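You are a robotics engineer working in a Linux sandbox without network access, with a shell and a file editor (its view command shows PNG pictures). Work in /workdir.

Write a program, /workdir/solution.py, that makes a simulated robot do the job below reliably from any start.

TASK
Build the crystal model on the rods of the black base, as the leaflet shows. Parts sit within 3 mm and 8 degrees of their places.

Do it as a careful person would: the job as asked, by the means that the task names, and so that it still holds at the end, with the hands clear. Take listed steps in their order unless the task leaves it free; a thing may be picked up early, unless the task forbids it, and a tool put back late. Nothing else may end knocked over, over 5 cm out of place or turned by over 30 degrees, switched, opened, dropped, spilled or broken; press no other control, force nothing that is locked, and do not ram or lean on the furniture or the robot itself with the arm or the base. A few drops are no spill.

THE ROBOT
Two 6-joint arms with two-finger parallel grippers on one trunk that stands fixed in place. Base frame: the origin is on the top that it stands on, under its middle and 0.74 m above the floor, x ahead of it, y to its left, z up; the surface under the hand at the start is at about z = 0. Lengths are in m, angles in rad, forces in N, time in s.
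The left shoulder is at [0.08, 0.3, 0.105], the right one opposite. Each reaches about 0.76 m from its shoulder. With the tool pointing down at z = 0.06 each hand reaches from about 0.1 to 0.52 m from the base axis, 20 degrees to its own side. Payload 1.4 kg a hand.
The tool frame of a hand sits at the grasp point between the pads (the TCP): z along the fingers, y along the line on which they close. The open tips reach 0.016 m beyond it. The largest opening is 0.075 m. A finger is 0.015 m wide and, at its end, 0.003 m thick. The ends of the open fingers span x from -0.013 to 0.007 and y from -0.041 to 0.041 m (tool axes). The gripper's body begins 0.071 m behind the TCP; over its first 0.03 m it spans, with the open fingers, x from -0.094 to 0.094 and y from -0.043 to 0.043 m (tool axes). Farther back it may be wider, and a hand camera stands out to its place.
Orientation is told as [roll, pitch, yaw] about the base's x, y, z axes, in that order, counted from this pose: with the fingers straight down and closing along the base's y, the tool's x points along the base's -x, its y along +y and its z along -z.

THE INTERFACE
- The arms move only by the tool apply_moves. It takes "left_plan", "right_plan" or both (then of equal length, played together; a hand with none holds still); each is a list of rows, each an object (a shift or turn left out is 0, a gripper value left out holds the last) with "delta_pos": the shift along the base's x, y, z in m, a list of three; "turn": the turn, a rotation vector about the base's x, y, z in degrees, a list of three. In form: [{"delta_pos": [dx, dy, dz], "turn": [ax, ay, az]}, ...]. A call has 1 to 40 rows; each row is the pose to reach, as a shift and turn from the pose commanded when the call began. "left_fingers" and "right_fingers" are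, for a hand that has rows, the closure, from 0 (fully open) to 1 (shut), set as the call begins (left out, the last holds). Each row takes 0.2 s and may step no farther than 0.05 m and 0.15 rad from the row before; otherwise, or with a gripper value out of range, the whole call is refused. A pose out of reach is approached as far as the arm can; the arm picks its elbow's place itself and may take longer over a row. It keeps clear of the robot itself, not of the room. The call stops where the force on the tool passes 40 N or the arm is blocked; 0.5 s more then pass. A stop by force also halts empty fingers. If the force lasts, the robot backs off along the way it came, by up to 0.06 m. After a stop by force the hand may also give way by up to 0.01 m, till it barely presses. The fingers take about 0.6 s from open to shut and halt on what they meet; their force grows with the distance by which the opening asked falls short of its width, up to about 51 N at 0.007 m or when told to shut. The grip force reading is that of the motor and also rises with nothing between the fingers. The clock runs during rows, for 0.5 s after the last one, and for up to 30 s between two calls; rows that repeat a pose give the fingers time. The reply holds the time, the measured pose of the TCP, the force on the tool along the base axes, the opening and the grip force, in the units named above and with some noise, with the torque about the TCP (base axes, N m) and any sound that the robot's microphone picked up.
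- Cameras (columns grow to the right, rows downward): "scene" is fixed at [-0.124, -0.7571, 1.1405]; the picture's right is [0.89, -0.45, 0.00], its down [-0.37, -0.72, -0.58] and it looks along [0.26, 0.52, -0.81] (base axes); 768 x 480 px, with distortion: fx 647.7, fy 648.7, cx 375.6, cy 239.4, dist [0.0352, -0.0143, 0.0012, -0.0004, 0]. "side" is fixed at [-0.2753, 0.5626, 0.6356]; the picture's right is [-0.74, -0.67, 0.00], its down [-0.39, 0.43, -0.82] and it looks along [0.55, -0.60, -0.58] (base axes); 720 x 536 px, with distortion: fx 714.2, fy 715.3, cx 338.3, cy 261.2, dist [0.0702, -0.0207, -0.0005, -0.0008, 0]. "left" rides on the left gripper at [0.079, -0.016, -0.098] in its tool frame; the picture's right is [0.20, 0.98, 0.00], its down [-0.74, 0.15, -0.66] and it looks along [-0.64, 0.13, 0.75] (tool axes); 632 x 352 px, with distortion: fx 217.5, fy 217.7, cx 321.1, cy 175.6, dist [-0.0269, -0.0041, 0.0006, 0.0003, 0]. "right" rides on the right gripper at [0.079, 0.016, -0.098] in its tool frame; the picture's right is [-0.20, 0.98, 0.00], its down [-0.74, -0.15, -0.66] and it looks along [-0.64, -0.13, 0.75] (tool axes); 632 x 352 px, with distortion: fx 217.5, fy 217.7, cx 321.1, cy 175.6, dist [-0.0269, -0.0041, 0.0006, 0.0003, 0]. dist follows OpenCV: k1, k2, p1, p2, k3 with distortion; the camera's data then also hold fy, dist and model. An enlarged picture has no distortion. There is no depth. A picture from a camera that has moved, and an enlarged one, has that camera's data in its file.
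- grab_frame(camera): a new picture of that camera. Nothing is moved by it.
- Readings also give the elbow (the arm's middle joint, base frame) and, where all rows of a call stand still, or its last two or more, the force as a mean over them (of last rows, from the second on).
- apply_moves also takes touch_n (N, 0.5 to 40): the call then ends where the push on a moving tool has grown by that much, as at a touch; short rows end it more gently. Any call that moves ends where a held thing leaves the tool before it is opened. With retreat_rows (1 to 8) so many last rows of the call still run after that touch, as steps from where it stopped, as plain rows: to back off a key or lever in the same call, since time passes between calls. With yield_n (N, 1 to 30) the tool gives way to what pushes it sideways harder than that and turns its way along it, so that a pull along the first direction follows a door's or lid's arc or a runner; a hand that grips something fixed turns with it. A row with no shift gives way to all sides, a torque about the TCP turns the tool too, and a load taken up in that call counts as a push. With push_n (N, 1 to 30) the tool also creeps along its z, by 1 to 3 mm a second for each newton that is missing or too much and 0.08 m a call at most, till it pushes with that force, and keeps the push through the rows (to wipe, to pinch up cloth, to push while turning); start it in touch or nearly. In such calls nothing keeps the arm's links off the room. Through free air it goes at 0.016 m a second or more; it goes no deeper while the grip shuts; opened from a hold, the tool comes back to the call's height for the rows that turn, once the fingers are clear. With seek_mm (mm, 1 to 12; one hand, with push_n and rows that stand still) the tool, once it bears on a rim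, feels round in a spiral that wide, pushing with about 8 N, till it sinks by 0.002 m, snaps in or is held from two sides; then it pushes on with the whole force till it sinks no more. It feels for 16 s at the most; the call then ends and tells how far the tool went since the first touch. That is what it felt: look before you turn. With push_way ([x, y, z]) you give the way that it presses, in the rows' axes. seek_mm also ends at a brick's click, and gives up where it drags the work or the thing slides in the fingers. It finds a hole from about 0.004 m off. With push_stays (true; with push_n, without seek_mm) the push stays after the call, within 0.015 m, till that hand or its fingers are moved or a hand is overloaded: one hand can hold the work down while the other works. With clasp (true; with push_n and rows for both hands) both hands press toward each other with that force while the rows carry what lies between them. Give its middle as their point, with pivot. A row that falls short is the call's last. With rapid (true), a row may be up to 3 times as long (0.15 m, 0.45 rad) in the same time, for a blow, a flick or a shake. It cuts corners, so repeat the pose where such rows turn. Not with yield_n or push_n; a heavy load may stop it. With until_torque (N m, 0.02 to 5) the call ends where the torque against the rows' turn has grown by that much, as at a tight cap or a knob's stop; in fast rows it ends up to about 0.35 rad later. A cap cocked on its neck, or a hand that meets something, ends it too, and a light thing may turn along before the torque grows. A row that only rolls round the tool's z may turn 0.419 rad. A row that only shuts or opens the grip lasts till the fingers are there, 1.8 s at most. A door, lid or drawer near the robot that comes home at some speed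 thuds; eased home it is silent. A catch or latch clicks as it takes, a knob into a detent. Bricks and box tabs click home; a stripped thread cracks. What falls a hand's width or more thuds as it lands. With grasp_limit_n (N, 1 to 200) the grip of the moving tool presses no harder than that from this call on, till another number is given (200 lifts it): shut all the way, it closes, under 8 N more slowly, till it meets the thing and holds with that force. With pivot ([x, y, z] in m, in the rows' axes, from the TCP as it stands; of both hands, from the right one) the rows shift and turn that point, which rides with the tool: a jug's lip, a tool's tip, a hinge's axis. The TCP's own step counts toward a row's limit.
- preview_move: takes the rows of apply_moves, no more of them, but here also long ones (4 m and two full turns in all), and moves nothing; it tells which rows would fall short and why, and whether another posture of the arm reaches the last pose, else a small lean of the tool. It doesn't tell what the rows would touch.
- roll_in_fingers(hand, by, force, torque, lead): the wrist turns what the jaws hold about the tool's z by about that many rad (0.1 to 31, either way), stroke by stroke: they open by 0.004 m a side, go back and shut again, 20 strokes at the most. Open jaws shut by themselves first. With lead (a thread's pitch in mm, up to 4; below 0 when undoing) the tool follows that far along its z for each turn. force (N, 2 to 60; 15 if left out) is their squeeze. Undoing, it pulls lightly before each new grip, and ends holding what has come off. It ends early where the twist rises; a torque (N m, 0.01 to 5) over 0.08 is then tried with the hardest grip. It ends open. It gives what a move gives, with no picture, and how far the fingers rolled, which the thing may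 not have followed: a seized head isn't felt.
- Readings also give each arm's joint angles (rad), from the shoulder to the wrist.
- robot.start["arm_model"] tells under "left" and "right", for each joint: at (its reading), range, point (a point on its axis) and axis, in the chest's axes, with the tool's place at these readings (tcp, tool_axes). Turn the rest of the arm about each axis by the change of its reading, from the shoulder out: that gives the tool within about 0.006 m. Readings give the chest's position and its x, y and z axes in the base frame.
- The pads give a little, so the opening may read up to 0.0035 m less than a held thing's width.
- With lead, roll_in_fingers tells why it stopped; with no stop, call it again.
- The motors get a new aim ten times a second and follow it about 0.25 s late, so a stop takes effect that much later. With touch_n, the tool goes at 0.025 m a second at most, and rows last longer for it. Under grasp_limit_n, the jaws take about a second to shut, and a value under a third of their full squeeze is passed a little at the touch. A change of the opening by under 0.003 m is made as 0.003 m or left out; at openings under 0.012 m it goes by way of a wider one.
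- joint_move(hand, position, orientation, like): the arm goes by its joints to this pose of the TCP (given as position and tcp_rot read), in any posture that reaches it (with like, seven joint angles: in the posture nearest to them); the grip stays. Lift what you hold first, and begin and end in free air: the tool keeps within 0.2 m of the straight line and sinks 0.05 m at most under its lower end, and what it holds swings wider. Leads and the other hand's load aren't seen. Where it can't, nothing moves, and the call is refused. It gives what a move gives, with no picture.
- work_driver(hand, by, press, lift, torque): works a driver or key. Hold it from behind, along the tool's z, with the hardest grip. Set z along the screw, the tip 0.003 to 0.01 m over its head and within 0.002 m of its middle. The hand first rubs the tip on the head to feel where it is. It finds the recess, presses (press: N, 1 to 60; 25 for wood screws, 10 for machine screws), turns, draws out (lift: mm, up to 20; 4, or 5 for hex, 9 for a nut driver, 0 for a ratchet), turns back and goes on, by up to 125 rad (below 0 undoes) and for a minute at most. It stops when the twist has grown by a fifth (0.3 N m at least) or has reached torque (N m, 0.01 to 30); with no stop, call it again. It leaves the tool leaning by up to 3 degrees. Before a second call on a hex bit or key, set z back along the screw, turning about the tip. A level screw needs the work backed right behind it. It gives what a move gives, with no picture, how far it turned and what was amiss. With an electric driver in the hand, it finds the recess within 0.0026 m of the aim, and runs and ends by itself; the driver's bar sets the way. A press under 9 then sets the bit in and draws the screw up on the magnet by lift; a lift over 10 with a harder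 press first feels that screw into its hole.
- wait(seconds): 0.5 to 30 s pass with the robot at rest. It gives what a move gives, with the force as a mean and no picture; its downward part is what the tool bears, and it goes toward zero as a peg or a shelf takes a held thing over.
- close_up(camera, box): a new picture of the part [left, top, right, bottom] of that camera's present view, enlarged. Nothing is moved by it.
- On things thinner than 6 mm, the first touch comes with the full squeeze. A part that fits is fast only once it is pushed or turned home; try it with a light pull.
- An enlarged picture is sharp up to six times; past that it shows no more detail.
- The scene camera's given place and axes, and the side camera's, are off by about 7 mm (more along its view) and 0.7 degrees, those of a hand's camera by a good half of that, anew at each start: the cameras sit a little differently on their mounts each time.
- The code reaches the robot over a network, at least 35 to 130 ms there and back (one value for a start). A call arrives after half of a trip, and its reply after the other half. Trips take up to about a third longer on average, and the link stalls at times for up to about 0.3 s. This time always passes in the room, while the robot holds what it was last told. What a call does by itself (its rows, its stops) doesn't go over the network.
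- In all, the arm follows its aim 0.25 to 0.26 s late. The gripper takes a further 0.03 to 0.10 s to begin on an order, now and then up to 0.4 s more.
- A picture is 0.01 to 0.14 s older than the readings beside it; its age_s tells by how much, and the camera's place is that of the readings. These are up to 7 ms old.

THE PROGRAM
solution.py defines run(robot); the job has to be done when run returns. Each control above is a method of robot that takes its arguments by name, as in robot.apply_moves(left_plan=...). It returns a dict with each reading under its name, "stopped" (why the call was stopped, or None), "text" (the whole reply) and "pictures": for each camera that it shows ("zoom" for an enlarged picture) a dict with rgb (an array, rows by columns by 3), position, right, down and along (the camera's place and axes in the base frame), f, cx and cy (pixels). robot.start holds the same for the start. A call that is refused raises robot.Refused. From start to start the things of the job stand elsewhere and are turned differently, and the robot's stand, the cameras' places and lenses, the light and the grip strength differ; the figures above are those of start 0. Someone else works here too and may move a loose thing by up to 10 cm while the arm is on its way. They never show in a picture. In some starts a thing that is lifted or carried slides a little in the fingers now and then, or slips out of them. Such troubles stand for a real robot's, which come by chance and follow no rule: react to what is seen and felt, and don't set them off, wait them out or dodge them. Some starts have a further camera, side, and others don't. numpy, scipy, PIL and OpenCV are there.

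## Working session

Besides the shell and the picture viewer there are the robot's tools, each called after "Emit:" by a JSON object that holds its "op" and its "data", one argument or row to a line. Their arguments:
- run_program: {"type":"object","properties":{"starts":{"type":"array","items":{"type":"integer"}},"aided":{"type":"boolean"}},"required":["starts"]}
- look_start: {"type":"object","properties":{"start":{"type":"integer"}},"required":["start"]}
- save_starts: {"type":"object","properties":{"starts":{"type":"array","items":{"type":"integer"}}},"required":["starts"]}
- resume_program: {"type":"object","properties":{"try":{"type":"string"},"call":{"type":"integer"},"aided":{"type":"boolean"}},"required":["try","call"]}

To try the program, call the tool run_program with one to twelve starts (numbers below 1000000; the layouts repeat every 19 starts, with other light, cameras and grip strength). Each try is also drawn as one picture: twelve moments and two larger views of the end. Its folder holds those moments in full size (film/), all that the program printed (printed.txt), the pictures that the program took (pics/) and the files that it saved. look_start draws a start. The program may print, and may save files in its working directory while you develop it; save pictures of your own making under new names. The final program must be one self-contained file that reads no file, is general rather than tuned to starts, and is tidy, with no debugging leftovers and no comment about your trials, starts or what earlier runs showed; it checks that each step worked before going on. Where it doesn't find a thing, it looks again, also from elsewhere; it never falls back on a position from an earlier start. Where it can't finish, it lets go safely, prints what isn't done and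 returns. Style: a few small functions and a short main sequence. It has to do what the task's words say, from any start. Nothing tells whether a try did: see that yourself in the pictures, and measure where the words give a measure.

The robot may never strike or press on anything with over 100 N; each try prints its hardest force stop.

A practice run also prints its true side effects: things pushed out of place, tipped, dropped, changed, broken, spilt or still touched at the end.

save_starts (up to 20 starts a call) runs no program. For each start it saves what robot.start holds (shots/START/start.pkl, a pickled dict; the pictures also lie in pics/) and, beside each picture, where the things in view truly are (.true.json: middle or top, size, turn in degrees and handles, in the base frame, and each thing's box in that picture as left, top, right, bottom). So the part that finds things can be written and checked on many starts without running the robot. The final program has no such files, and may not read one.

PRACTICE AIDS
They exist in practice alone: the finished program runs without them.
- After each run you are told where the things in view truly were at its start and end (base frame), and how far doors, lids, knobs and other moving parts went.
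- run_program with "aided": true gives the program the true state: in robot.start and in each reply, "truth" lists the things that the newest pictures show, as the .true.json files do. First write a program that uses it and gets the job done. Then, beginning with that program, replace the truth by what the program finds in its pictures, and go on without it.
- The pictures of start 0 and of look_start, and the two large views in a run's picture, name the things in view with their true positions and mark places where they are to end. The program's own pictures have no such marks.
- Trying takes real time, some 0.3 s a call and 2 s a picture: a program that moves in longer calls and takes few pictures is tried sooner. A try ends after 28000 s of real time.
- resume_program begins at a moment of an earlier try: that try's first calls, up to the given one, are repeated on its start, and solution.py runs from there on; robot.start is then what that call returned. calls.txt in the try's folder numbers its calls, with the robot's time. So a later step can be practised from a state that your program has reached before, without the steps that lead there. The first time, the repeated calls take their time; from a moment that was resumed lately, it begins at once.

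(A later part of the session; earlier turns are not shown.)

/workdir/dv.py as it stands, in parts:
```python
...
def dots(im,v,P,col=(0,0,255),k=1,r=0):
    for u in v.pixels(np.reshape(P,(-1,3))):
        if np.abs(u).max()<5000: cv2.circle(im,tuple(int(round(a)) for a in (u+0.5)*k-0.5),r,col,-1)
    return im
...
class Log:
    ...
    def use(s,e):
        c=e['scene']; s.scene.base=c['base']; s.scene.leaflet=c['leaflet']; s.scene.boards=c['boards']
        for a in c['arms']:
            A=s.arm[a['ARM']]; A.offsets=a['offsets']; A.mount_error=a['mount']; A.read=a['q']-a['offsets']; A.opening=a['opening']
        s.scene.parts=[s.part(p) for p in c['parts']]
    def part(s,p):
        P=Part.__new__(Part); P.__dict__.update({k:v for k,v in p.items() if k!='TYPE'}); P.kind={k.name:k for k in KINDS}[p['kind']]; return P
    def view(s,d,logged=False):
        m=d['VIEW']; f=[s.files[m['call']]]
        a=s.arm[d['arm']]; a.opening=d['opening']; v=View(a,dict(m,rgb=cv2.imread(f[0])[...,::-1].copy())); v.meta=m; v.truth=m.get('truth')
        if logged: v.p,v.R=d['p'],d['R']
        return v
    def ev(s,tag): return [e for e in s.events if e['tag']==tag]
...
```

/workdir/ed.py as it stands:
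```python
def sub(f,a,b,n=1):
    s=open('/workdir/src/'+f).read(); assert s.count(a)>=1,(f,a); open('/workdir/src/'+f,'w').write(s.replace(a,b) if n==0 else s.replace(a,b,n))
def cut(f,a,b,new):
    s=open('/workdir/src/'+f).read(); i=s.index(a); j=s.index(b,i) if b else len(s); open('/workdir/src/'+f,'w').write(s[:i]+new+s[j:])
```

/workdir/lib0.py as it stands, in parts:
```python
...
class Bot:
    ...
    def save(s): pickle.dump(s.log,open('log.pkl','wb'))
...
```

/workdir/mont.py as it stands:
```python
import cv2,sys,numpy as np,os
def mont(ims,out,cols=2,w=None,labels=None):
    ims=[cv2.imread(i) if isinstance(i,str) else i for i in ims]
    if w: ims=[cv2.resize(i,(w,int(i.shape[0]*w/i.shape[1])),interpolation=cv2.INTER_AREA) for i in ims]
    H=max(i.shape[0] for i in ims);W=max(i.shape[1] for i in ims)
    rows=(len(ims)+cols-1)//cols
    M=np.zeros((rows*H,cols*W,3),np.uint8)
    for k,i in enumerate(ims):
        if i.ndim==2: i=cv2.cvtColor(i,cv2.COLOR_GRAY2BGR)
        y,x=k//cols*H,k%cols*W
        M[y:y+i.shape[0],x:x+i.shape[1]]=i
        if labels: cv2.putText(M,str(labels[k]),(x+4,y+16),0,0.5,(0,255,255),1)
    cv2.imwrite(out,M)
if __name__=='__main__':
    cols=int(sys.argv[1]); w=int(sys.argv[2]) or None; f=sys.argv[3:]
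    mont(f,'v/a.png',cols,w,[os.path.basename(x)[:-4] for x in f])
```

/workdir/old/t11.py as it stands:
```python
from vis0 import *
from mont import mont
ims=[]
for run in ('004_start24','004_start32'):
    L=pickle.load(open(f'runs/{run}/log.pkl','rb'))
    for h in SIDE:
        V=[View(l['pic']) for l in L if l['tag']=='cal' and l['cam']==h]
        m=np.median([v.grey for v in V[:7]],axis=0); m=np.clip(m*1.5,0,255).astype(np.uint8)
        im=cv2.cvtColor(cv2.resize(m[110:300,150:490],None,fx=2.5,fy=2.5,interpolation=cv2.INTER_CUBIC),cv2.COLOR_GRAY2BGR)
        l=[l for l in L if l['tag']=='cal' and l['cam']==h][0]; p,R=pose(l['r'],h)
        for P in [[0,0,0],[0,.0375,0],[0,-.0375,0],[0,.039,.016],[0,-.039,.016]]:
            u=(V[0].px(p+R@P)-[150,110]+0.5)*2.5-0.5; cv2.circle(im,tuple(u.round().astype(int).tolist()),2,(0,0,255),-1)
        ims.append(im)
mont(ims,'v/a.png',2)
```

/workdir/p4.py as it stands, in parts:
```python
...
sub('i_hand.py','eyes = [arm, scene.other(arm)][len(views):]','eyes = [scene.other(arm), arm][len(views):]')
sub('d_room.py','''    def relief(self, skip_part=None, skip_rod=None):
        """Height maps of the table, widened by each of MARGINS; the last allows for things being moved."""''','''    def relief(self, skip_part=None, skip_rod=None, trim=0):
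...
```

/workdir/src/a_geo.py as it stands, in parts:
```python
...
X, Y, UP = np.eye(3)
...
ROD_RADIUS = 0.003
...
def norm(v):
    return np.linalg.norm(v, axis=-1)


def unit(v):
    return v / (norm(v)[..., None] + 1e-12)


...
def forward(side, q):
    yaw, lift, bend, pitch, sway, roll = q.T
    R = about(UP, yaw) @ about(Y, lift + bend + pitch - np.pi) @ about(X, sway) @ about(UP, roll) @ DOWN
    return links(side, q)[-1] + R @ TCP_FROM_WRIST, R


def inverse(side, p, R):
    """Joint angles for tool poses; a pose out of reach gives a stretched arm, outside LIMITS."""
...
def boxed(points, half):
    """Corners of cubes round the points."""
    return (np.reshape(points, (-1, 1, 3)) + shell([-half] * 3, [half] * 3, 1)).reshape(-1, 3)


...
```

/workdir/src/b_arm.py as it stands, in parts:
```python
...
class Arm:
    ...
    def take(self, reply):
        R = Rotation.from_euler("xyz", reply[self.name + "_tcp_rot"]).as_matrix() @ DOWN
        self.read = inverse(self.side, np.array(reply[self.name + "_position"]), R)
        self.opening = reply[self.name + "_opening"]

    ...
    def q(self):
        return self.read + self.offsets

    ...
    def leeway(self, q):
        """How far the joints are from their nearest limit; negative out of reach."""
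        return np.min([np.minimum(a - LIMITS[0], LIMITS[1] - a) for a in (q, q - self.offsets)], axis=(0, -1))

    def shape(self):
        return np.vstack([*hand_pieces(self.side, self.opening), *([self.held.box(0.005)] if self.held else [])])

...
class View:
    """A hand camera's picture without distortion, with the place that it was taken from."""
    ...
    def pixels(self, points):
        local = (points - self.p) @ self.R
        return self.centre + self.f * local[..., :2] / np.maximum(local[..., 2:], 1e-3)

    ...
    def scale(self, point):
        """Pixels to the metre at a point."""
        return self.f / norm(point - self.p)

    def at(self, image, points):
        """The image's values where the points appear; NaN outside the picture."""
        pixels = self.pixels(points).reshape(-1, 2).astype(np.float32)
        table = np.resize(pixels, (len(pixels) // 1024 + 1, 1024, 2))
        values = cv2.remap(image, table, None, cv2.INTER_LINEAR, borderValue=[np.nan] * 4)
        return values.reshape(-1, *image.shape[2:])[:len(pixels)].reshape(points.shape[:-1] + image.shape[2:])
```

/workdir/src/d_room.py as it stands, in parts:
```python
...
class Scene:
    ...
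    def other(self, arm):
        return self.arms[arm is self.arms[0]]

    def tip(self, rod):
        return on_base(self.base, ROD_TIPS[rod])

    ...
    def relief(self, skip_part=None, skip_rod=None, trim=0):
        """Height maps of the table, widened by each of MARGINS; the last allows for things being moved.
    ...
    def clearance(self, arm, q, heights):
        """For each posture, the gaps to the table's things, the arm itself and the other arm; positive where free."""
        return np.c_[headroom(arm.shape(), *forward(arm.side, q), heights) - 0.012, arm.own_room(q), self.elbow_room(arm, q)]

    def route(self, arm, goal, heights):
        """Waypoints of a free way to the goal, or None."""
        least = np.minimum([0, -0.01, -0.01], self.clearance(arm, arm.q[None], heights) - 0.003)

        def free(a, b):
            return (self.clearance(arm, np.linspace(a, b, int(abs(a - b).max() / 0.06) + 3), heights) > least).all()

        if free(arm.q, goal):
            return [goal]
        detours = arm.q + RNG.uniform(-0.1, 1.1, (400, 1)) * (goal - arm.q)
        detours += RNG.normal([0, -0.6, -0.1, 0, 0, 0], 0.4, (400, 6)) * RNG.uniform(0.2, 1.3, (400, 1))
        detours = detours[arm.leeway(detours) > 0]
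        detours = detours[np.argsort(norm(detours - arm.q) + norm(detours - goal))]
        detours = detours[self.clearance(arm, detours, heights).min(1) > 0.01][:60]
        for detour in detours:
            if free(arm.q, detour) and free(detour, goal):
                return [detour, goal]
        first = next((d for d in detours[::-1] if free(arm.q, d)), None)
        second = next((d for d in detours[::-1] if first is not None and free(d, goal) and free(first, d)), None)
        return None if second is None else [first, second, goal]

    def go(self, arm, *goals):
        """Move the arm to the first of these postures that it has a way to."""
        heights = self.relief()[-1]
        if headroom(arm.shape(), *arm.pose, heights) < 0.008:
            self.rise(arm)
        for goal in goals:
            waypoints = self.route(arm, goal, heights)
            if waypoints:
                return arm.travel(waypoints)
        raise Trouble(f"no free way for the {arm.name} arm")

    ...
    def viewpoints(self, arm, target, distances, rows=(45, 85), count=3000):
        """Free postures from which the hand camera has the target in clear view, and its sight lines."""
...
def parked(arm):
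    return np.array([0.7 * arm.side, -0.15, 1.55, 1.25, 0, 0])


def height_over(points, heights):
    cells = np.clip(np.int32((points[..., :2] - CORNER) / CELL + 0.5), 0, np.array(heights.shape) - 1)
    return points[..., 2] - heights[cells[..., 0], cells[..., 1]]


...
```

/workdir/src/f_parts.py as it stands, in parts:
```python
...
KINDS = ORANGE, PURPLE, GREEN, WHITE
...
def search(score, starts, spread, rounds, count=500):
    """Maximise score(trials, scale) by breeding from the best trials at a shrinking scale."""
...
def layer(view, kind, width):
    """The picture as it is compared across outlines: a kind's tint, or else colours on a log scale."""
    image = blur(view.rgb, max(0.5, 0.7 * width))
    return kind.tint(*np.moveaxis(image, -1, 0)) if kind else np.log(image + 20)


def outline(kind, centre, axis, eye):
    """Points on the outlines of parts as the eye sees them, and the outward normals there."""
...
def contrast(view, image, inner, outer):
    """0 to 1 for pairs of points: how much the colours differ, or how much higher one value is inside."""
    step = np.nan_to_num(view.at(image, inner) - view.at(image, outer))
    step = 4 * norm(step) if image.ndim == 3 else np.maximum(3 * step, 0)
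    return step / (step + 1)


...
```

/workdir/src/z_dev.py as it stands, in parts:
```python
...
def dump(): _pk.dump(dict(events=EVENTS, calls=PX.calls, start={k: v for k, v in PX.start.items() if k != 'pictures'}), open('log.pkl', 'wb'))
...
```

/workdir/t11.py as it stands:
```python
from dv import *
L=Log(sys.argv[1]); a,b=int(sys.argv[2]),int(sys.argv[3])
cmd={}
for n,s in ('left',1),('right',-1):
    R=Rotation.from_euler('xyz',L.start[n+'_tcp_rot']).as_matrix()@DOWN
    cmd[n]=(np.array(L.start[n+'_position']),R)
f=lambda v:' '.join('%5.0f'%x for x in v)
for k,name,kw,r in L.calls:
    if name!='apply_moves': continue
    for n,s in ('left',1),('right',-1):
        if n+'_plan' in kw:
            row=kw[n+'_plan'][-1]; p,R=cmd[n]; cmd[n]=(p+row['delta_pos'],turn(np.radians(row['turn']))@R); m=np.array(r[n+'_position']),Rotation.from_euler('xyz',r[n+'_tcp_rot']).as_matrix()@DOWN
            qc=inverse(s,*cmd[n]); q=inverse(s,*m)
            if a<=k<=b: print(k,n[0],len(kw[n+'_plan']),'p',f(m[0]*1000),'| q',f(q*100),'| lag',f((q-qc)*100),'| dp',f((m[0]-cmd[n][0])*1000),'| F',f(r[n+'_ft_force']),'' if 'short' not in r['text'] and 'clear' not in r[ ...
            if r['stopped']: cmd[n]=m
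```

View /workdir/v/a.png

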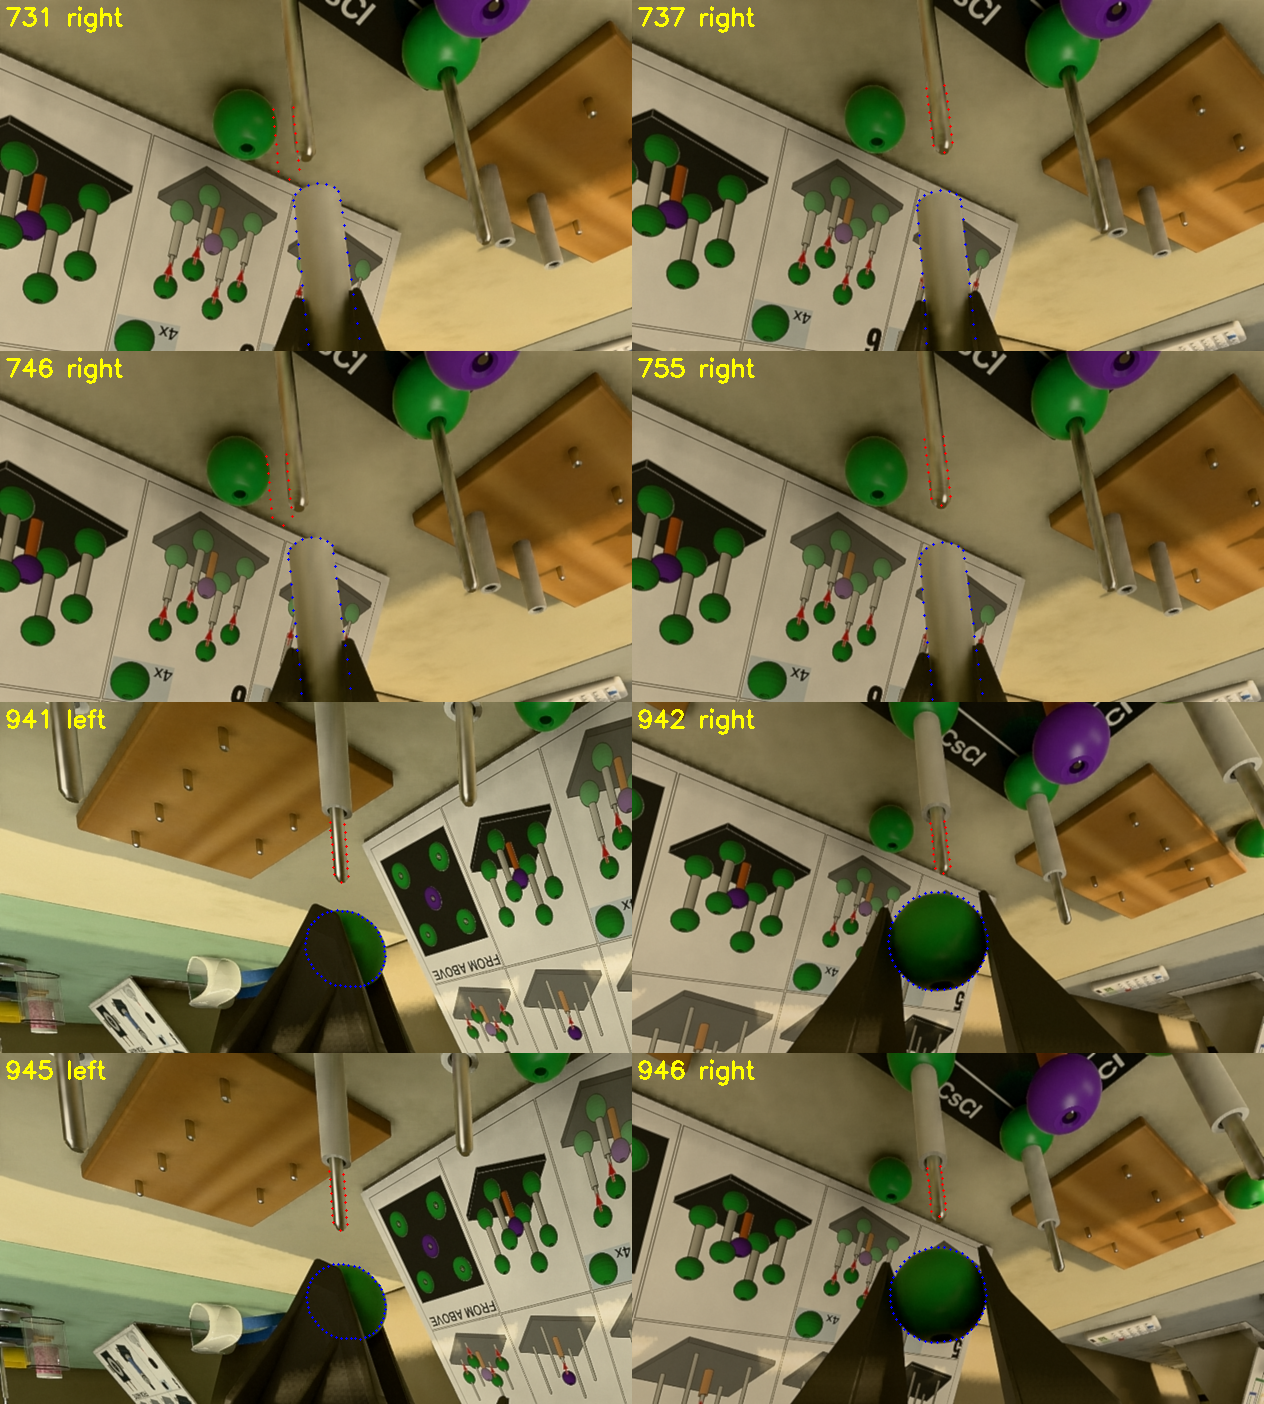

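```bash
cd /workdir && cat > t33.py <<'E'
# dataset of rod views
from dv import *
D=[]
for run in sorted(glob.glob('runs/01[45]_*')):
    L=Log(run); done=L.ev('done')
    for e in L.ev('gauge'):
        v=L.view(e['view'],True); tip=e['tip']
        prev=[d for d in done if d['call']<e['call']]
        parts=prev[-1]['scene']['parts'] if prev else []
        seat=0.012+sum(2*{k.name:k for k in KINDS}[p['kind']].half for p in parts if p['rod'] is not None and norm(p['centre'][:2]-tip[:2])<0.02)
        # crop
        px=v.pixels(boxed([tip,tip-0.05*UP],0.018)); lo=np.maximum(px.min(0),0).astype(int); hi=np.minimum(px.max(0),[632,352]).astype(int)
        D.append(dict(run=run[5:],call=e['call'],eye=e['eye'],own=e['eye']==e['arm']['ARM'],tip=tip,rod=e['rod'],free=tip[2]-seat,rgb=v.rgb[lo[1]:hi[1],lo[0]:hi[0]].astype(np.uint8),f=v.f,centre=v.centre-lo,p=v.p,R=v.R))
pickle.dump(D,open('rods.pkl','wb')); print(len(D))
E
python3 t33.py; ls -la rods.pkl
```

```text
1261
-rw-r--r-- 1 agent agent 145744149 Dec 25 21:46 rods.pkl
```

```bash
cd /workdir && cat > t34.py <<'E'
from dv import *
import dv
cv2.setNumThreads(1)
D=pickle.load(open('rods.pkl','rb'))
def mk(d):
    v=View.__new__(View); v.rgb=d['rgb'].astype(np.float32); v.f=d['f']; v.centre=d['centre']; v.p=d['p']; v.R=d['R']; return v
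def fe(view,end,length,mode):
    axis=-UP; radius=ROD_RADIUS
    sight = unit(end - view.p); side = unit(np.cross(axis, sight))
    angle, steps = np.linspace(0.3, np.pi - 0.3, 9)[:, None], np.linspace(0.002, length, 12 if length<0.025 else 16)[:, None]
    outward = np.cos(angle) * side + np.sin(angle) * np.cross(side, sight); arc=outward
    def score(trials, scale):
        width = max(0.019 * np.sqrt(radius) * scale, 0.0003, 0.8 / view.scale(end))
        colours = layer(view, None, width * view.scale(end))
        ends = (end + trials[:, :1] * side + trials[:, 1:2] * axis)[:, None]
        line = ends + steps * axis
        borders = (line + radius * side, side), (line - radius * side, -side), (ends + radius * arc, outward)
        cs=[contrast(view, colours, points - width * out, points + width * out) for points, out in borders]
        edges=[np.sqrt(c).mean(-1)**2 if 's' in mode else c.mean(-1) for c in cs]
        inside = line + np.linspace(-1, 1, 5)[:, None, None, None] * (radius - width - 0.0003) * side
        uneven = contrast(view, colours, inside[:, :, 3:], inside[:, :, :-3]).mean((0, 2))
        s=np.cbrt(np.prod(edges, 0)) - (uneven + norm(trials * [20, 14])) * 0.5
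        if 'g' in mode:  # gloss: shading across the rod
            s=s+0.25*contrast(view,colours,inside[1:],inside[:-1]).mean((0,2))
        if 'h' in mode:  # shading across the rod that is steady along it
            prof=np.nan_to_num(np.median(view.at(colours,inside[1:])-view.at(colours,inside[:-1]),axis=2)); st=4*norm(prof); s=s+0.3*(st/(st+1)).mean(0)
        return s
    (aside, along), value = search(score, np.zeros((1, 2)), [0.004, 0.004], 11, count=200)
    return aside,along,value
if __name__=='__main__':
  for mode in sys.argv[1:]:
    out=[]
    for d in D:
        out.append(fe(mk(d),d['tip']-ROD_RADIUS*UP,min(d['free']-0.007,0.04) if 'l' in mode else 0.023,mode))
    np.save(f'rod_{mode}.npy',out); print(mode,flush=True)
E
(time python3 t34.py o l s ls) 2>&1 | grep real & (time python3 t34.py g lsg h lsh) 2>&1 | grep real; wait
```

```text
real	2m52.701s
real	4m14.415s
```

```bash
cd /workdir && cat > t35.py <<'E'
from t34 import *
M=sys.argv[1:]; A={m:np.load(f'rod_{m}.npy') for m in M}; ref=np.median([a[:,0] for a in A.values()],0); refz=np.median([a[:,1] for a in A.values()],0)
bad=set()
for m,a in A.items():
    e=abs(a[:,0]-ref)*1000; ez=abs(a[:,1]-refz)*1000; print(m,'>1mm',(e>1).sum(),'>2mm',(e>2).sum(),'abs>3',(abs(a[:,0])>.003).sum(),'z>3',(ez>3).sum(),'absz>5',(abs(a[:,1])>.005).sum(),'score pct',np.percentile(a[:,2],[0,1,5,50]).round(2)); bad|=set(np.flatnonzero(e>1.3))
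print(len(bad)); ims=[]
for i in sorted(bad)[:48]:
    d=D[i]; v=mk(d); k=200/v.rgb.shape[1]; im=img(v,k)[:260]; end=d['tip']-ROD_RADIUS*UP; side=unit(np.cross(-UP,unit(end-v.p)))
    for m,col in (M[0],(0,0,255)),(M[-1],(255,255,0)):
        a=A[m][i]; dots(im,v,[end+(a[0]+h*.003)*side-(a[1]+z)*UP for h in(-1,1) for z in np.linspace(0,.02,4)],col,k,1)
    cv2.putText(im,f"{d['run'][2:3]}_{d['run'][9:]} {d['call']}",(2,12),0,0.45,(0,255,255),1); ims.append(im)
mont(ims,'v/a.png',8)
E
python3 t35.py o l s ls g lsg h lsh
```

```text
o >1mm 19 >2mm 10 abs>3 113 z>3 9 absz>5 10 score pct [0.18 0.26 0.34 0.49]
l >1mm 10 >2mm 3 abs>3 97 z>3 2 absz>5 13 score pct [0.22 0.27 0.34 0.47]
s >1mm 16 >2mm 8 abs>3 111 z>3 6 absz>5 13 score pct [0.17 0.25 0.33 0.48]
ls >1mm 10 >2mm 3 abs>3 99 z>3 8 absz>5 13 score pct [0.2  0.25 0.32 0.46]
g >1mm 20 >2mm 12 abs>3 112 z>3 10 absz>5 13 score pct [0.28 0.36 0.44 0.61]
lsg >1mm 10 >2mm 1 abs>3 93 z>3 5 absz>5 13 score pct [0.3  0.36 0.43 0.58]
h >1mm 12 >2mm 3 abs>3 100 z>3 5 absz>5 13 score pct [0.25 0.38 0.45 0.64]
lsh >1mm 10 >2mm 1 abs>3 93 z>3 9 absz>5 15 score pct [0.22 0.35 0.43 0.6 ]
22
```

View /workdir/v/a.png

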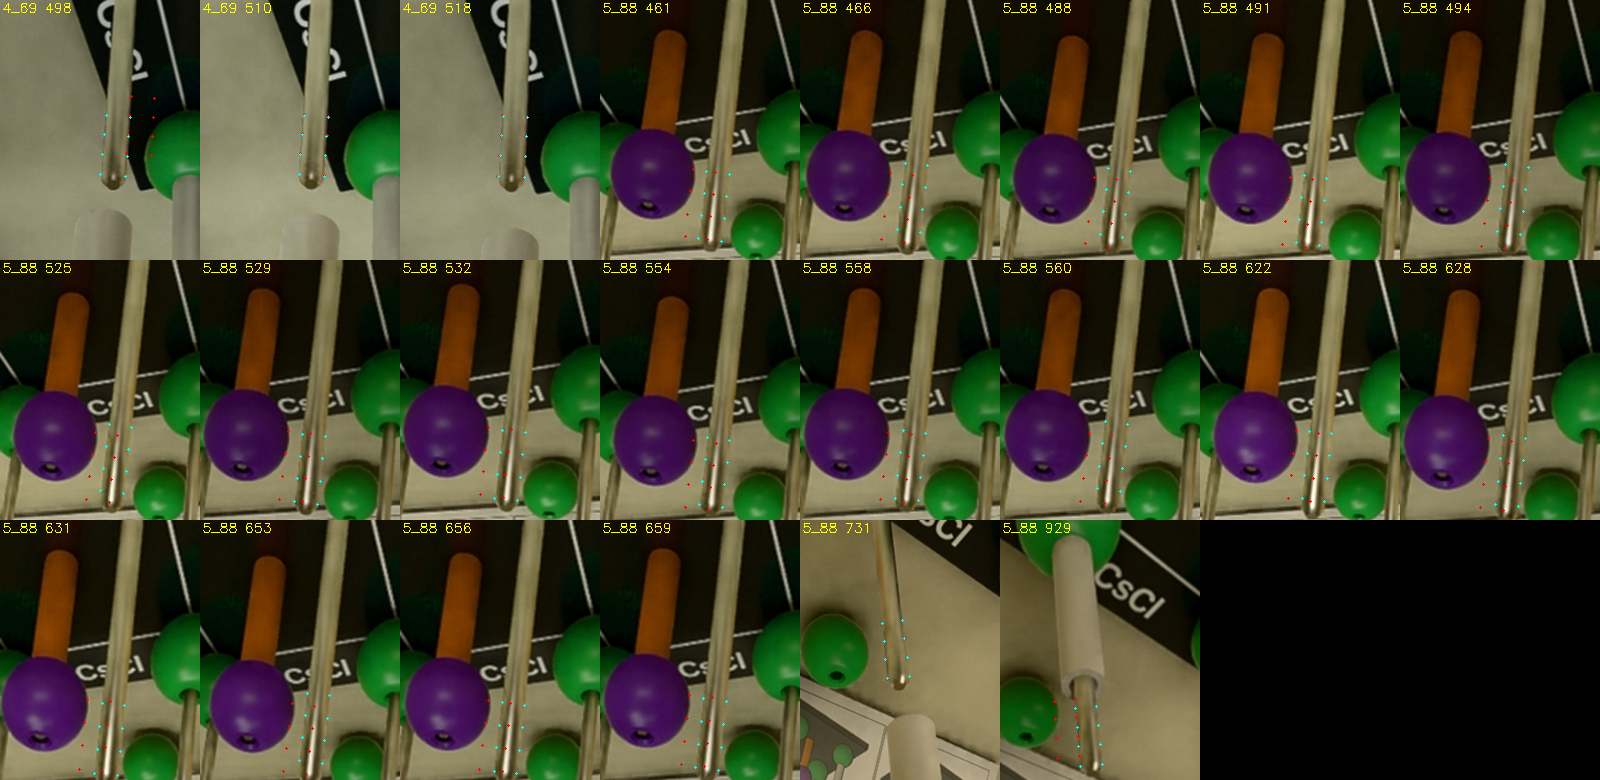

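```bash
cd /workdir && (python3 t34.py lg & python3 t34.py lh; wait) && python3 - <<'E'
import numpy as np
r=np.load('/workdir/rod_lsh.npy')
for m in 'o l ls lg lh lsg'.split():
    a=np.load(f'/workdir/rod_{m}.npy'); e=abs(a[:,0]-r[:,0])*1000; z=abs(a[:,1]-r[:,1])*1000; print(m,(e>.5).sum(),(e>1).sum(),(e>2).sum(),'z',(z>2).sum(),(z>4).sum(),np.percentile(a[:,2],[0,1,5,50]).round(2))
E
```

```text
lg
lh
o 23 19 19 z 57 15 [0.18 0.26 0.34 0.49]
l 6 1 1 z 33 8 [0.22 0.27 0.34 0.47]
ls 4 0 0 z 29 5 [0.2  0.25 0.32 0.46]
lg 2 0 0 z 22 5 [0.32 0.38 0.44 0.59]
lh 0 0 0 z 9 3 [0.31 0.38 0.45 0.61]
lsg 1 0 0 z 19 4 [0.3  0.36 0.43 0.58]
```

```bash
cd /workdir && for s in "78 93" "79 249" "80 116" "80 225" "81 254" "88 104"; do set -- $s; echo == $s; grep -B3 -A1 "^\[$2 .*TROUBLE" runs/015_start$1/out.txt | cut -c1-170; python3 t11.py 015_start$1 $(($2-9)) $2 | cut -c1-130 | tail -5; done
```

```text
== 78 93
[49 98s cpu19 real162] misfit mm [3.1 1.8 1.2 2.1 0.8 2.7 0.8 2.2 8.1 2.  1.5 1.4 2.2 1.7]
[49 98s cpu19 real162] base [ 0.3312  0.0571  0.      0.      0.     -0.0095] (array([ 2.1, -0.1,  0.2,  0.6,  0.6, -0.3]), array([-1.8,  1.8,  1.3,  4.2, -1.1,  3.8])) (
[92 170s cpu27 real271] inspect orange spacer 0.77 [0.396 0.436 0.028] (array([0.3964, 0.4381, 0.0222]), array([ 0.0089, -0.0174,  0.9998]))
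[93 176s cpu28 real277] TROUBLE no free way for the left arm
[101 187s cpu31 real294] sight base left 0.2 [ 0.33    0.0574 -0.0001 -0.0008  0.0125 -0.0102] 0.92
85 r 7 p   328  -448   172 | q   -39    12   150   148     5   139 | lag     1    -1     1     1     0    -2 | dp    -4     6     
87 r 9 p   433  -215   196 | q    18    29   121   134    31    93 | lag     1    -1     1     1    -1    -0 | dp    -4     0    -
89 r 6 p   293  -268   181 | q    33   -12   172   142    -9    78 | lag    -1     2    -3     0     1     1 | dp     6     2     
91 l 6 p   394   430   134 | q    40     7   174    87    -5     6 | lag    -0    -0    -0     0     1    -0 | dp    -0     2     
93 r 17 p   260  -478   226 | q   -70   -16   158   131    -4    -3 | lag     1    -1     2     1    -1     1 | dp    -4     4    
== 79 249
[243 371s cpu57 real619]    lower [ 0.2537 -0.2326  0.112 ] 0.034 7.9 [0.3, 1.2, 1.6]
[247 375s cpu57 real625] seated? left 0.18
[248 375s cpu57 real626] seated? right 0.72
[249 378s cpu60 real633] TROUBLE no free way for the right arm
[254 386s cpu63 real644] TROUBLE no free way for the right arm
243 r 3 p   456    68    65 | q    65    57   151    29    44    45 | lag     0    -1    -2     2     0     0 | dp    -1     1    
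244 r 3 p   456    68    63 | q    65    57   153    27    44    44 | lag     0    -1    -0     1     0     0 | dp    -1     1    
245 r 2 p   454    66    68 | q    65    57   150    33    44    44 | lag     0     1     2    -1     0     0 | dp    -3    -1   -
246 r 5 p   455    66   113 | q    65    54   135    50    44    44 | lag     0     2     2    -1     0     0 | dp    -1    -0   -
249 l 1 p   344   190   236 | q   -43   -40   188    84    20    39 | lag     0     0    -0     1    -1    -0 | dp    -0     0    
== 80 116
[105 206s cpu34 real327] inspect green ball 0.89 [0.452 0.386 0.022] (array([0.4528, 0.3841, 0.0273]), array([-0.0122,  0.0022,  0.9999]))
[113 220s cpu37 real352] inspect green ball 0.88 [ 0.258 -0.144  0.022] None
[115 222s cpu38 real357] inspect green ball 0.87 [ 0.314 -0.294  0.022] (array([ 0.316 , -0.2929,  0.0162]), array([0.0079, 0.0036, 1.    ]))
[116 226s cpu39 real360] TROUBLE no free way for the left arm
[124 237s cpu42 real376] sight base left 0.2 [ 0.3579  0.1251 -0.0011 -0.0013  0.009  -0.0004] 0.88
108 r 5 p   285  -104   135 | q    84    -9   188   112   -47  -137 | lag    -1    -1     2    -0     1     1 | dp    -3    -3    
110 r 12 p   267  -180   123 | q    54   -16   197   111    -1     4 | lag     1     1    -1    -0    -1    -1 | dp     2     2   
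112 r 11 p   273  -106   127 | q    78    18   161   143   -32  -129 | lag    -0    -1     1    -1     1     0 | dp    -1    -1   
114 r 5 p   333  -231   156 | q    34    -2   171   128   -36   -95 | lag     1     2    -2     1     0    -1 | dp     1     3    
116 r 9 p   277  -480   231 | q   -69   -16   156   126    -1     1 | lag     1     1     1     0    -1    -1 | dp    -1     1    
== 80 225
[213 423s cpu66 real633] inspect green ball 0.89 [0.448 0.016 0.022] (array([0.4492, 0.0157, 0.0191]), array([ 0.0015, -0.0038,  1.    ]))
[222 442s cpu70 real660] inspect green ball 0.86 [ 0.26  -0.142  0.022] None
[224 445s cpu71 real664] inspect green ball 0.26 [0.472 0.408 0.022] (array([0.4494, 0.3883, 0.0299]), array([ 0.0072, -0.0093,  0.9999]))
[225 449s cpu71 real668] TROUBLE no free way for the left arm
[233 460s cpu74 real683] sight base left 0.2 [ 0.3602  0.1285 -0.0009  0.0017  0.0044  0.004 ] 0.91
217 r 9 p   246  -139   128 | q    80    -0   181   142   -37  -144 | lag    -0    -1     2    -1     1     0 | dp    -2    -2    
219 r 6 p   272  -115   148 | q    81   -11   184   132   -40  -190 | lag    -0     1    -1     1     1     0 | dp    -1     1    
221 r 14 p   233  -165   147 | q    58   -40   207   109     5   -23 | lag     0     1    -1     1    -1    -0 | dp     1     0   
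223 l 8 p   434   349   157 | q    16    30   134   120    -6    -0 | lag     1    -1     1     1    -0    -1 | dp    -5     2    
225 r 12 p   275  -476   234 | q   -69   -18   158   125     0     0 | lag     1    -2     2    -1    -0    -1 | dp    -1     3   
== 81 254
[248 408s cpu59 real688]    sink [ 0.3812  0.0092 -0.3511] short 13.3 [3.6, -1.3, 2.6]
[249 411s cpu59 real695]    lower [ 0.64   -0.0821  0.8477] 0.034 7.7 [-0.4, -0.8, 2.0]
[253 415s cpu59 real701] seated? right 0.53
[254 418s cpu62 real707] TROUBLE no free way for the left arm
[264 436s cpu65 real733] pick green ball right at [ 0.2793 -0.0321  0.0159] [-0.0091 -0.0158  0.9998] seen [ 0.3557 -0.0633  1.5441] True lean 35.0
249 l 12 p   445    68    64 | q   -47    37   169    53   -28   -37 | lag     0    -1    -1     1     0     0 | dp     1     1   
250 l 3 p   446    68    64 | q   -47    37   169    53   -29   -37 | lag     0    -1    -1     1     0    -0 | dp     1     1    
251 l 2 p   443    70    72 | q   -47    37   165    59   -29   -37 | lag     0     1     1    -0     0    -0 | dp    -1     3    
252 l 4 p   444    69   103 | q   -47    36   154    73   -29   -37 | lag     0     2     1    -1     0    -0 | dp    -0     2   -
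254 r 1 p   405   -96   236 | q    44    17   128   108    28    18 | lag    -0    -1     1     0    -0    -1 | dp    -2    -1    
== 88 104
[49 107s cpu22 real176] base [0.3096 0.0606 0.     0.     0.     0.0391] (array([ 0.6, -0.4,  0.3,  0.9, -0. , -5.6]), array([  4.3,  -1.2,  -6.6, -11. ,  11.1,   1. ])) 
[96 187s cpu30 real300] inspect orange spacer 0.9 [0.484 0.272 0.028] (array([0.4864, 0.2701, 0.0218]), array([0.0001, 0.0004, 1.    ]))
[103 203s cpu33 real328] inspect purple ball 0.79 [ 0.446 -0.026  0.022] (array([ 0.4482, -0.0273,  0.013 ]), array([-0.2457, -0.9429,  0.2249]))
[104 208s cpu35 real335] TROUBLE no free way for the left arm
[112 217s cpu38 real354] sight base left 0.2 [ 0.3097  0.0621 -0.0013  0.0006  0.0062  0.0403] 0.96
97 l 12 p   292   483   235 | q    68   -14   155   122    -1     9 | lag    -0     0     0    -1    -0    -1 | dp     3    -0    
98 r 13 p   409  -122   129 | q    39    40   132   123    -1   -84 | lag     0    -1     1     1    -1    -0 | dp    -3    -2    
100 r 11 p   445  -120   135 | q    15    63   113   148    52  -155 | lag     1    -1     1    -0    -1     0 | dp    -2     0   
102 r 11 p   407  -125   129 | q    33    53   115   140    15   -72 | lag    -0     2    -1     1     1    -1 | dp     0     1   
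104 r 14 p   277  -480   235 | q   -74   -15   154   128     7    -3 | lag     0     1    -1     1     0    -1 | dp     1     2   
```

```bash
cd /workdir && cat > t36.py <<'E'
from dv import *
def at(L,call):
    ev=[e for e in L.events if 'scene' in e and e['call']<=call]; L.use(ev[-1]); S=L.scene
    r=[c for c in L.calls if c[0]<=call and 'left_position' in c[3]][-1][3]
    for a in S.arms: a.take(r); a.command=a.read
    return S
if __name__=='__main__':
  for n,call in (78,93),(80,116),(88,104):
    L=Log(f'015_start{n}'); S=at(L,call); print(n,'base',S.base,'leaf',S.leaflet)
    for t in L.truth0:
        c=np.array(t['centre'])
        if ('ball' in t['name'] or 'spacer' in t['name']) and c[1]>0:
            a=S.arms[0]; q,s=S.viewpoints(a,np.r_[c[:2],0.022],(0.17,0.26)); h=S.relief()[-1]
            print('  ',t['name'],c.round(3),len(q),sum(S.route(a,g,h) is not None for g in q[:8]))
E
python3 t36.py
```

```text
78 base [ 0.3312  0.0571  0.      0.      0.     -0.0095] leaf [0.544  0.0391 0.045 ]
   green ball [0.361 0.167 0.017] 22 8
   green ball [0.293 0.247 0.017] 66 8
   white spacer [0.479 0.179 0.04 ] 54 8
   green ball [0.318 0.328 0.017] 114 8
   green ball [0.275 0.173 0.017] 25 8
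   white spacer [0.475 0.239 0.04 ] 72 8
   orange spacer [0.404 0.423 0.023] 134 8
   purple ball [0.494 0.031 0.015] 2 2
80 base [0.3596 0.125  0.     0.     0.     0.0038] leaf [ 0.494  0.152 -0.015]
   green ball [0.324 0.519 0.017] 147 8
   green ball [0.426 0.447 0.029] 132 8
   white spacer [0.441 0.272 0.04 ] 46 8
   green ball [0.443 0.385 0.029] 111 8
   green ball [0.262 0.24  0.017] 50 8
   white spacer [0.433 0.331 0.04 ] 82 8
   green ball [0.232 0.031 0.017] 30 8
   green ball [0.441 0.014 0.017] 0 0
   orange spacer [0.228 0.463 0.023] 140 8
88 base [0.3096 0.0606 0.     0.     0.     0.0391] leaf [0.4856 0.0366 0.    ]
   green ball [0.224 0.209 0.017] 37 8
   green ball [0.27  0.346 0.017] 100 8
   white spacer [0.401 0.219 0.04 ] 58 8
   green ball [0.273 0.422 0.017] 110 8
   green ball [0.485 0.313 0.017] 80 8
   white spacer [0.399 0.279 0.04 ] 83 8
   green ball [0.456 0.061 0.017] 2 2
   orange spacer [0.487 0.265 0.023] 70 8
```

```bash
cd /workdir && cat > t37.py <<'E'
from t36 import *
for n,call,k in (79,249,1),(81,254,0):
    L=Log(f'015_start{n}'); S=at(L,call); a=S.arms[k]; o=S.other(a); h=S.relief()[-1]
    print(n,'now',S.clearance(a,a.q[None],h),[S.route(a,parked(a),h) is not None for _ in range(5)],'other',[S.route(o,parked(o),h) is not None for _ in range(3)])
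    o.read=parked(o)-o.offsets; print('  other parked',[S.route(a,parked(a),h) is not None for _ in range(5)])
L=Log('015_start80'); ims=[]
for t in L.truth0:
    if norm(np.array(t['centre'])[:2]-[.258,-.144])<.1: print(t['name'],t['centre'])
for e in L.ev('loose'):
    if norm(e['point'][:2]-[.258,-.144])<.04:
        v=L.view(e['view'],True); P=L.part(e['part']); im=img(v); dots(im,v,outline(P.kind,P.centre[None],P.axis[None],v.p)[0][0],r=1); dots(im,v,P.centre+P.axis*P.kind.half,(255,0,0),r=3)
        cv2.putText(im,f"{e['call']} {e['score']:.2f} {e['clarity']:.2f}",(5,25),0,0.8,(0,255,255),2); ims.append(im)
mont(ims[:12],'v/a.png',4,360)
E
python3 t37.py
```

```text
79 now [[0.0042 0.2145 0.0694]] [False, True, True, False, False] other [True, True, True]
  other parked [True, False, False, False, False]
81 now [[0.0046 0.2005 0.0654]] [False, False, False, False, False] other [True, True, True]
  other parked [False, False, True, False, False]
green ball [0.251, -0.141, 0.017]
peg board [0.355, -0.12, 0.012]
```

View /workdir/v/a.png

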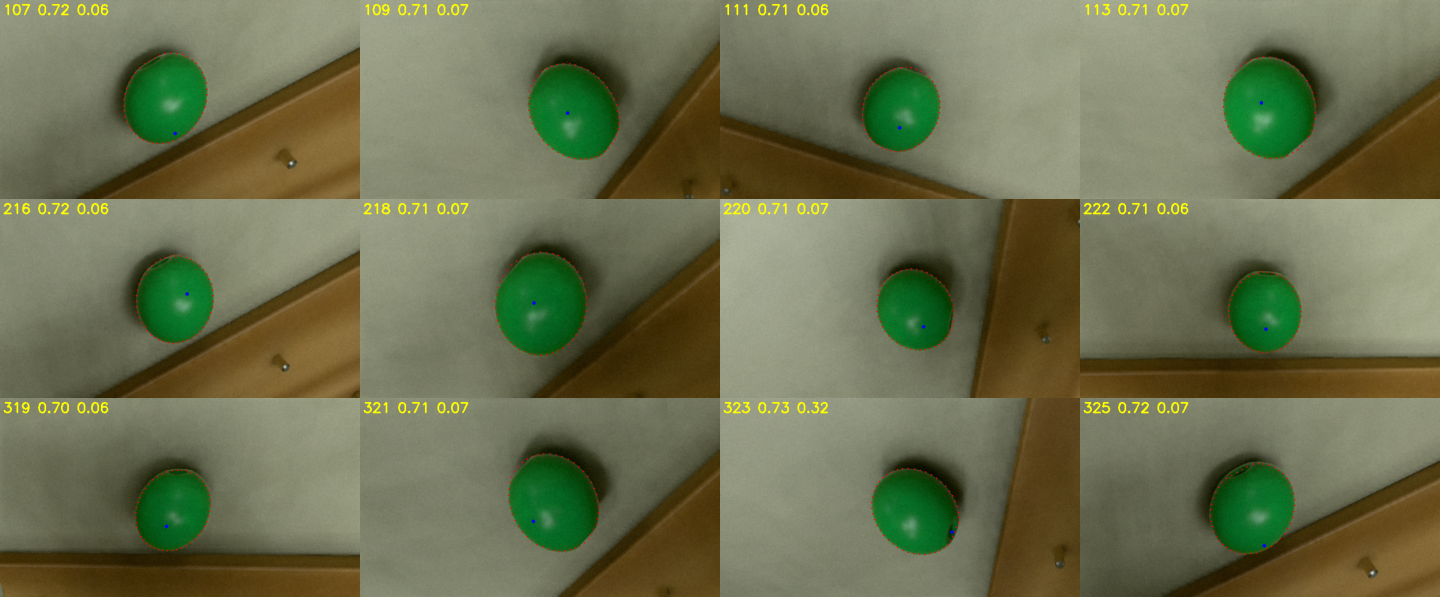

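```bash
cd /workdir && cp -r src old/src_015 && cat > /tmp/e.py <<'E'
import sys; sys.path.insert(0,'/workdir')
from ed import *
# route: straight up first
sub('d_room.py','''        detours = detours[arm.leeway(detours) > 0]
''','''        p, R = forward(arm.side, np.array([arm.q, goal] * 4))
        detours = np.vstack([detours, inverse(arm.side, p + np.outer(np.repeat([0.03, 0.05, 0.07, 0.09], 2), UP), R)])
        detours = detours[arm.leeway(detours) > 0]
''')
E
python3 /tmp/e.py; python3 t37.py
```

```text
79 now [[0.0042 0.2145 0.0694]] [True, True, True, True, True] other [True, True, True]
  other parked [True, False, False, False, True]
81 now [[0.0046 0.2005 0.0654]] [False, True, True, False, False] other [True, True, True]
  other parked [True, True, True, False, False]
green ball [0.251, -0.141, 0.017]
peg board [0.355, -0.12, 0.012]
```

```bash
cd /workdir && cat > /tmp/e.py <<'E'
import sys; sys.path.insert(0,'/workdir')
from ed import *
cut('d_room.py','''        for detour in detours:
            if free(arm.q, detour) and free(detour, goal):''','''    def go(self''','''        firsts, lasts = [], []
        for detour in detours:
            there, onward = free(arm.q, detour), free(detour, goal)
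            if there and onward:
                return [detour, goal]
            firsts, lasts = firsts + [detour] * bool(there), lasts + [detour] * bool(onward)
        return next(([first, last, goal] for first in firsts[::-1][:6] for last in lasts[:10] if free(first, last)), None)

''')
E
python3 /tmp/e.py; cat >> t37.py <<'E'
E
sed -i '/^L=Log(.015_start80/,$d' t37.py; time python3 t37.py
```

```text
79 now [[0.0042 0.2145 0.0694]] [True, False, True, False, False] other [True, True, True]
  other parked [True, False, False, False, False]
81 now [[0.0046 0.2005 0.0654]] [False, False, True, False, False] other [True, True, True]
  other parked [True, True, True, False, False]
real	0m28.782s
user	0m28.561s
sys	0m0.235s
```

```bash
cd /workdir && cat > t38.py <<'E'
from t36 import *
for n,call,k in (79,249,1),(81,254,0):
    L=Log(f'015_start{n}'); S=at(L,call); a=S.arms[k]; o=S.other(a); h=S.relief()[-1]; o.read=parked(o)-o.offsets
    p,R=a.pose; print(n,p,S.base,S.leaflet,a.q)
    for z in 0,.01,.03,.05,.07,.09:
        q=inverse(a.side,p+z*UP,R); line=np.linspace(a.q,q,6); print(z,a.leeway(q).round(2),S.clearance(a,line,h)[:,0],S.clearance(a,np.linspace(q,parked(a),20),h)[:,0].min().round(3))
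    print(np.round([height_over(np.r_[p[:2]+[dx,0],0],h) for dx in np.arange(-.1,.1,.01)],3))
E
python3 t38.py
```

```text
79 [0.4529 0.0672 0.1049] [0.4089 0.1191 0.     0.     0.     0.034 ] [0.5277 0.1281 0.03  ] [0.6625 0.562  1.3304 0.5345 0.4035 0.4453]
0 0.88 [0.0042 0.0042 0.0042 0.0042 0.0042 0.0042] -0.029
0.01 0.84 [0.0042 0.0062 0.0082 0.0102 0.0122 0.0142] -0.02
0.03 0.77 [0.0042 0.0102 0.0162 0.0222 0.0282 0.0342] -0.001
0.05 0.68 [0.0042 0.0142 0.0242 0.0342 0.0442 0.0542] 0.027
0.07 0.57 [ 0.0042  0.0183 -0.0238 -0.0097  0.0604  0.0742] 0.046
0.09 0.44 [ 0.0042 -0.0345 -0.0201 -0.0019  0.0197  0.0942] 0.065
[-0.133 -0.133 -0.133 -0.133 -0.07  -0.07  -0.07  -0.07  -0.07  -0.133 -0.133 -0.133 -0.133 -0.07  -0.07  -0.07  -0.07  -0.07  -0.07  -0.07 ]
81 [0.4429 0.0653 0.1042] [ 0.3983  0.0181  0.      0.      0.     -0.0912] [ 0.5353  0.0211 -0.015 ] [-0.4889  0.3583  1.5357  0.7242 -0.2671 -0.4003]
0 0.77 [0.0046 0.0046 0.0046 0.0046 0.0046 0.0046] -0.046
0.01 0.74 [0.0046 0.0066 0.0086 0.0106 0.0126 0.0146] -0.036
0.03 0.66 [0.0046 0.0081 0.0141 0.0201 0.0261 0.0346] -0.017
0.05 0.57 [0.0046 0.0121 0.0246 0.0346 0.0422 0.0546] 0.002
0.07 0.49 [ 0.0046 -0.0109  0.0032  0.0172  0.0312  0.0746] 0.021
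0.09 0.4 [ 0.0046 -0.0273 -0.0177  0.0004  0.0269  0.0946] 0.04
[-0.133 -0.133 -0.133 -0.133 -0.07  -0.07  -0.07  -0.07  -0.07  -0.133 -0.133 -0.133 -0.133 -0.07  -0.07  -0.07  -0.07  -0.07  -0.07  -0.07 ]
```

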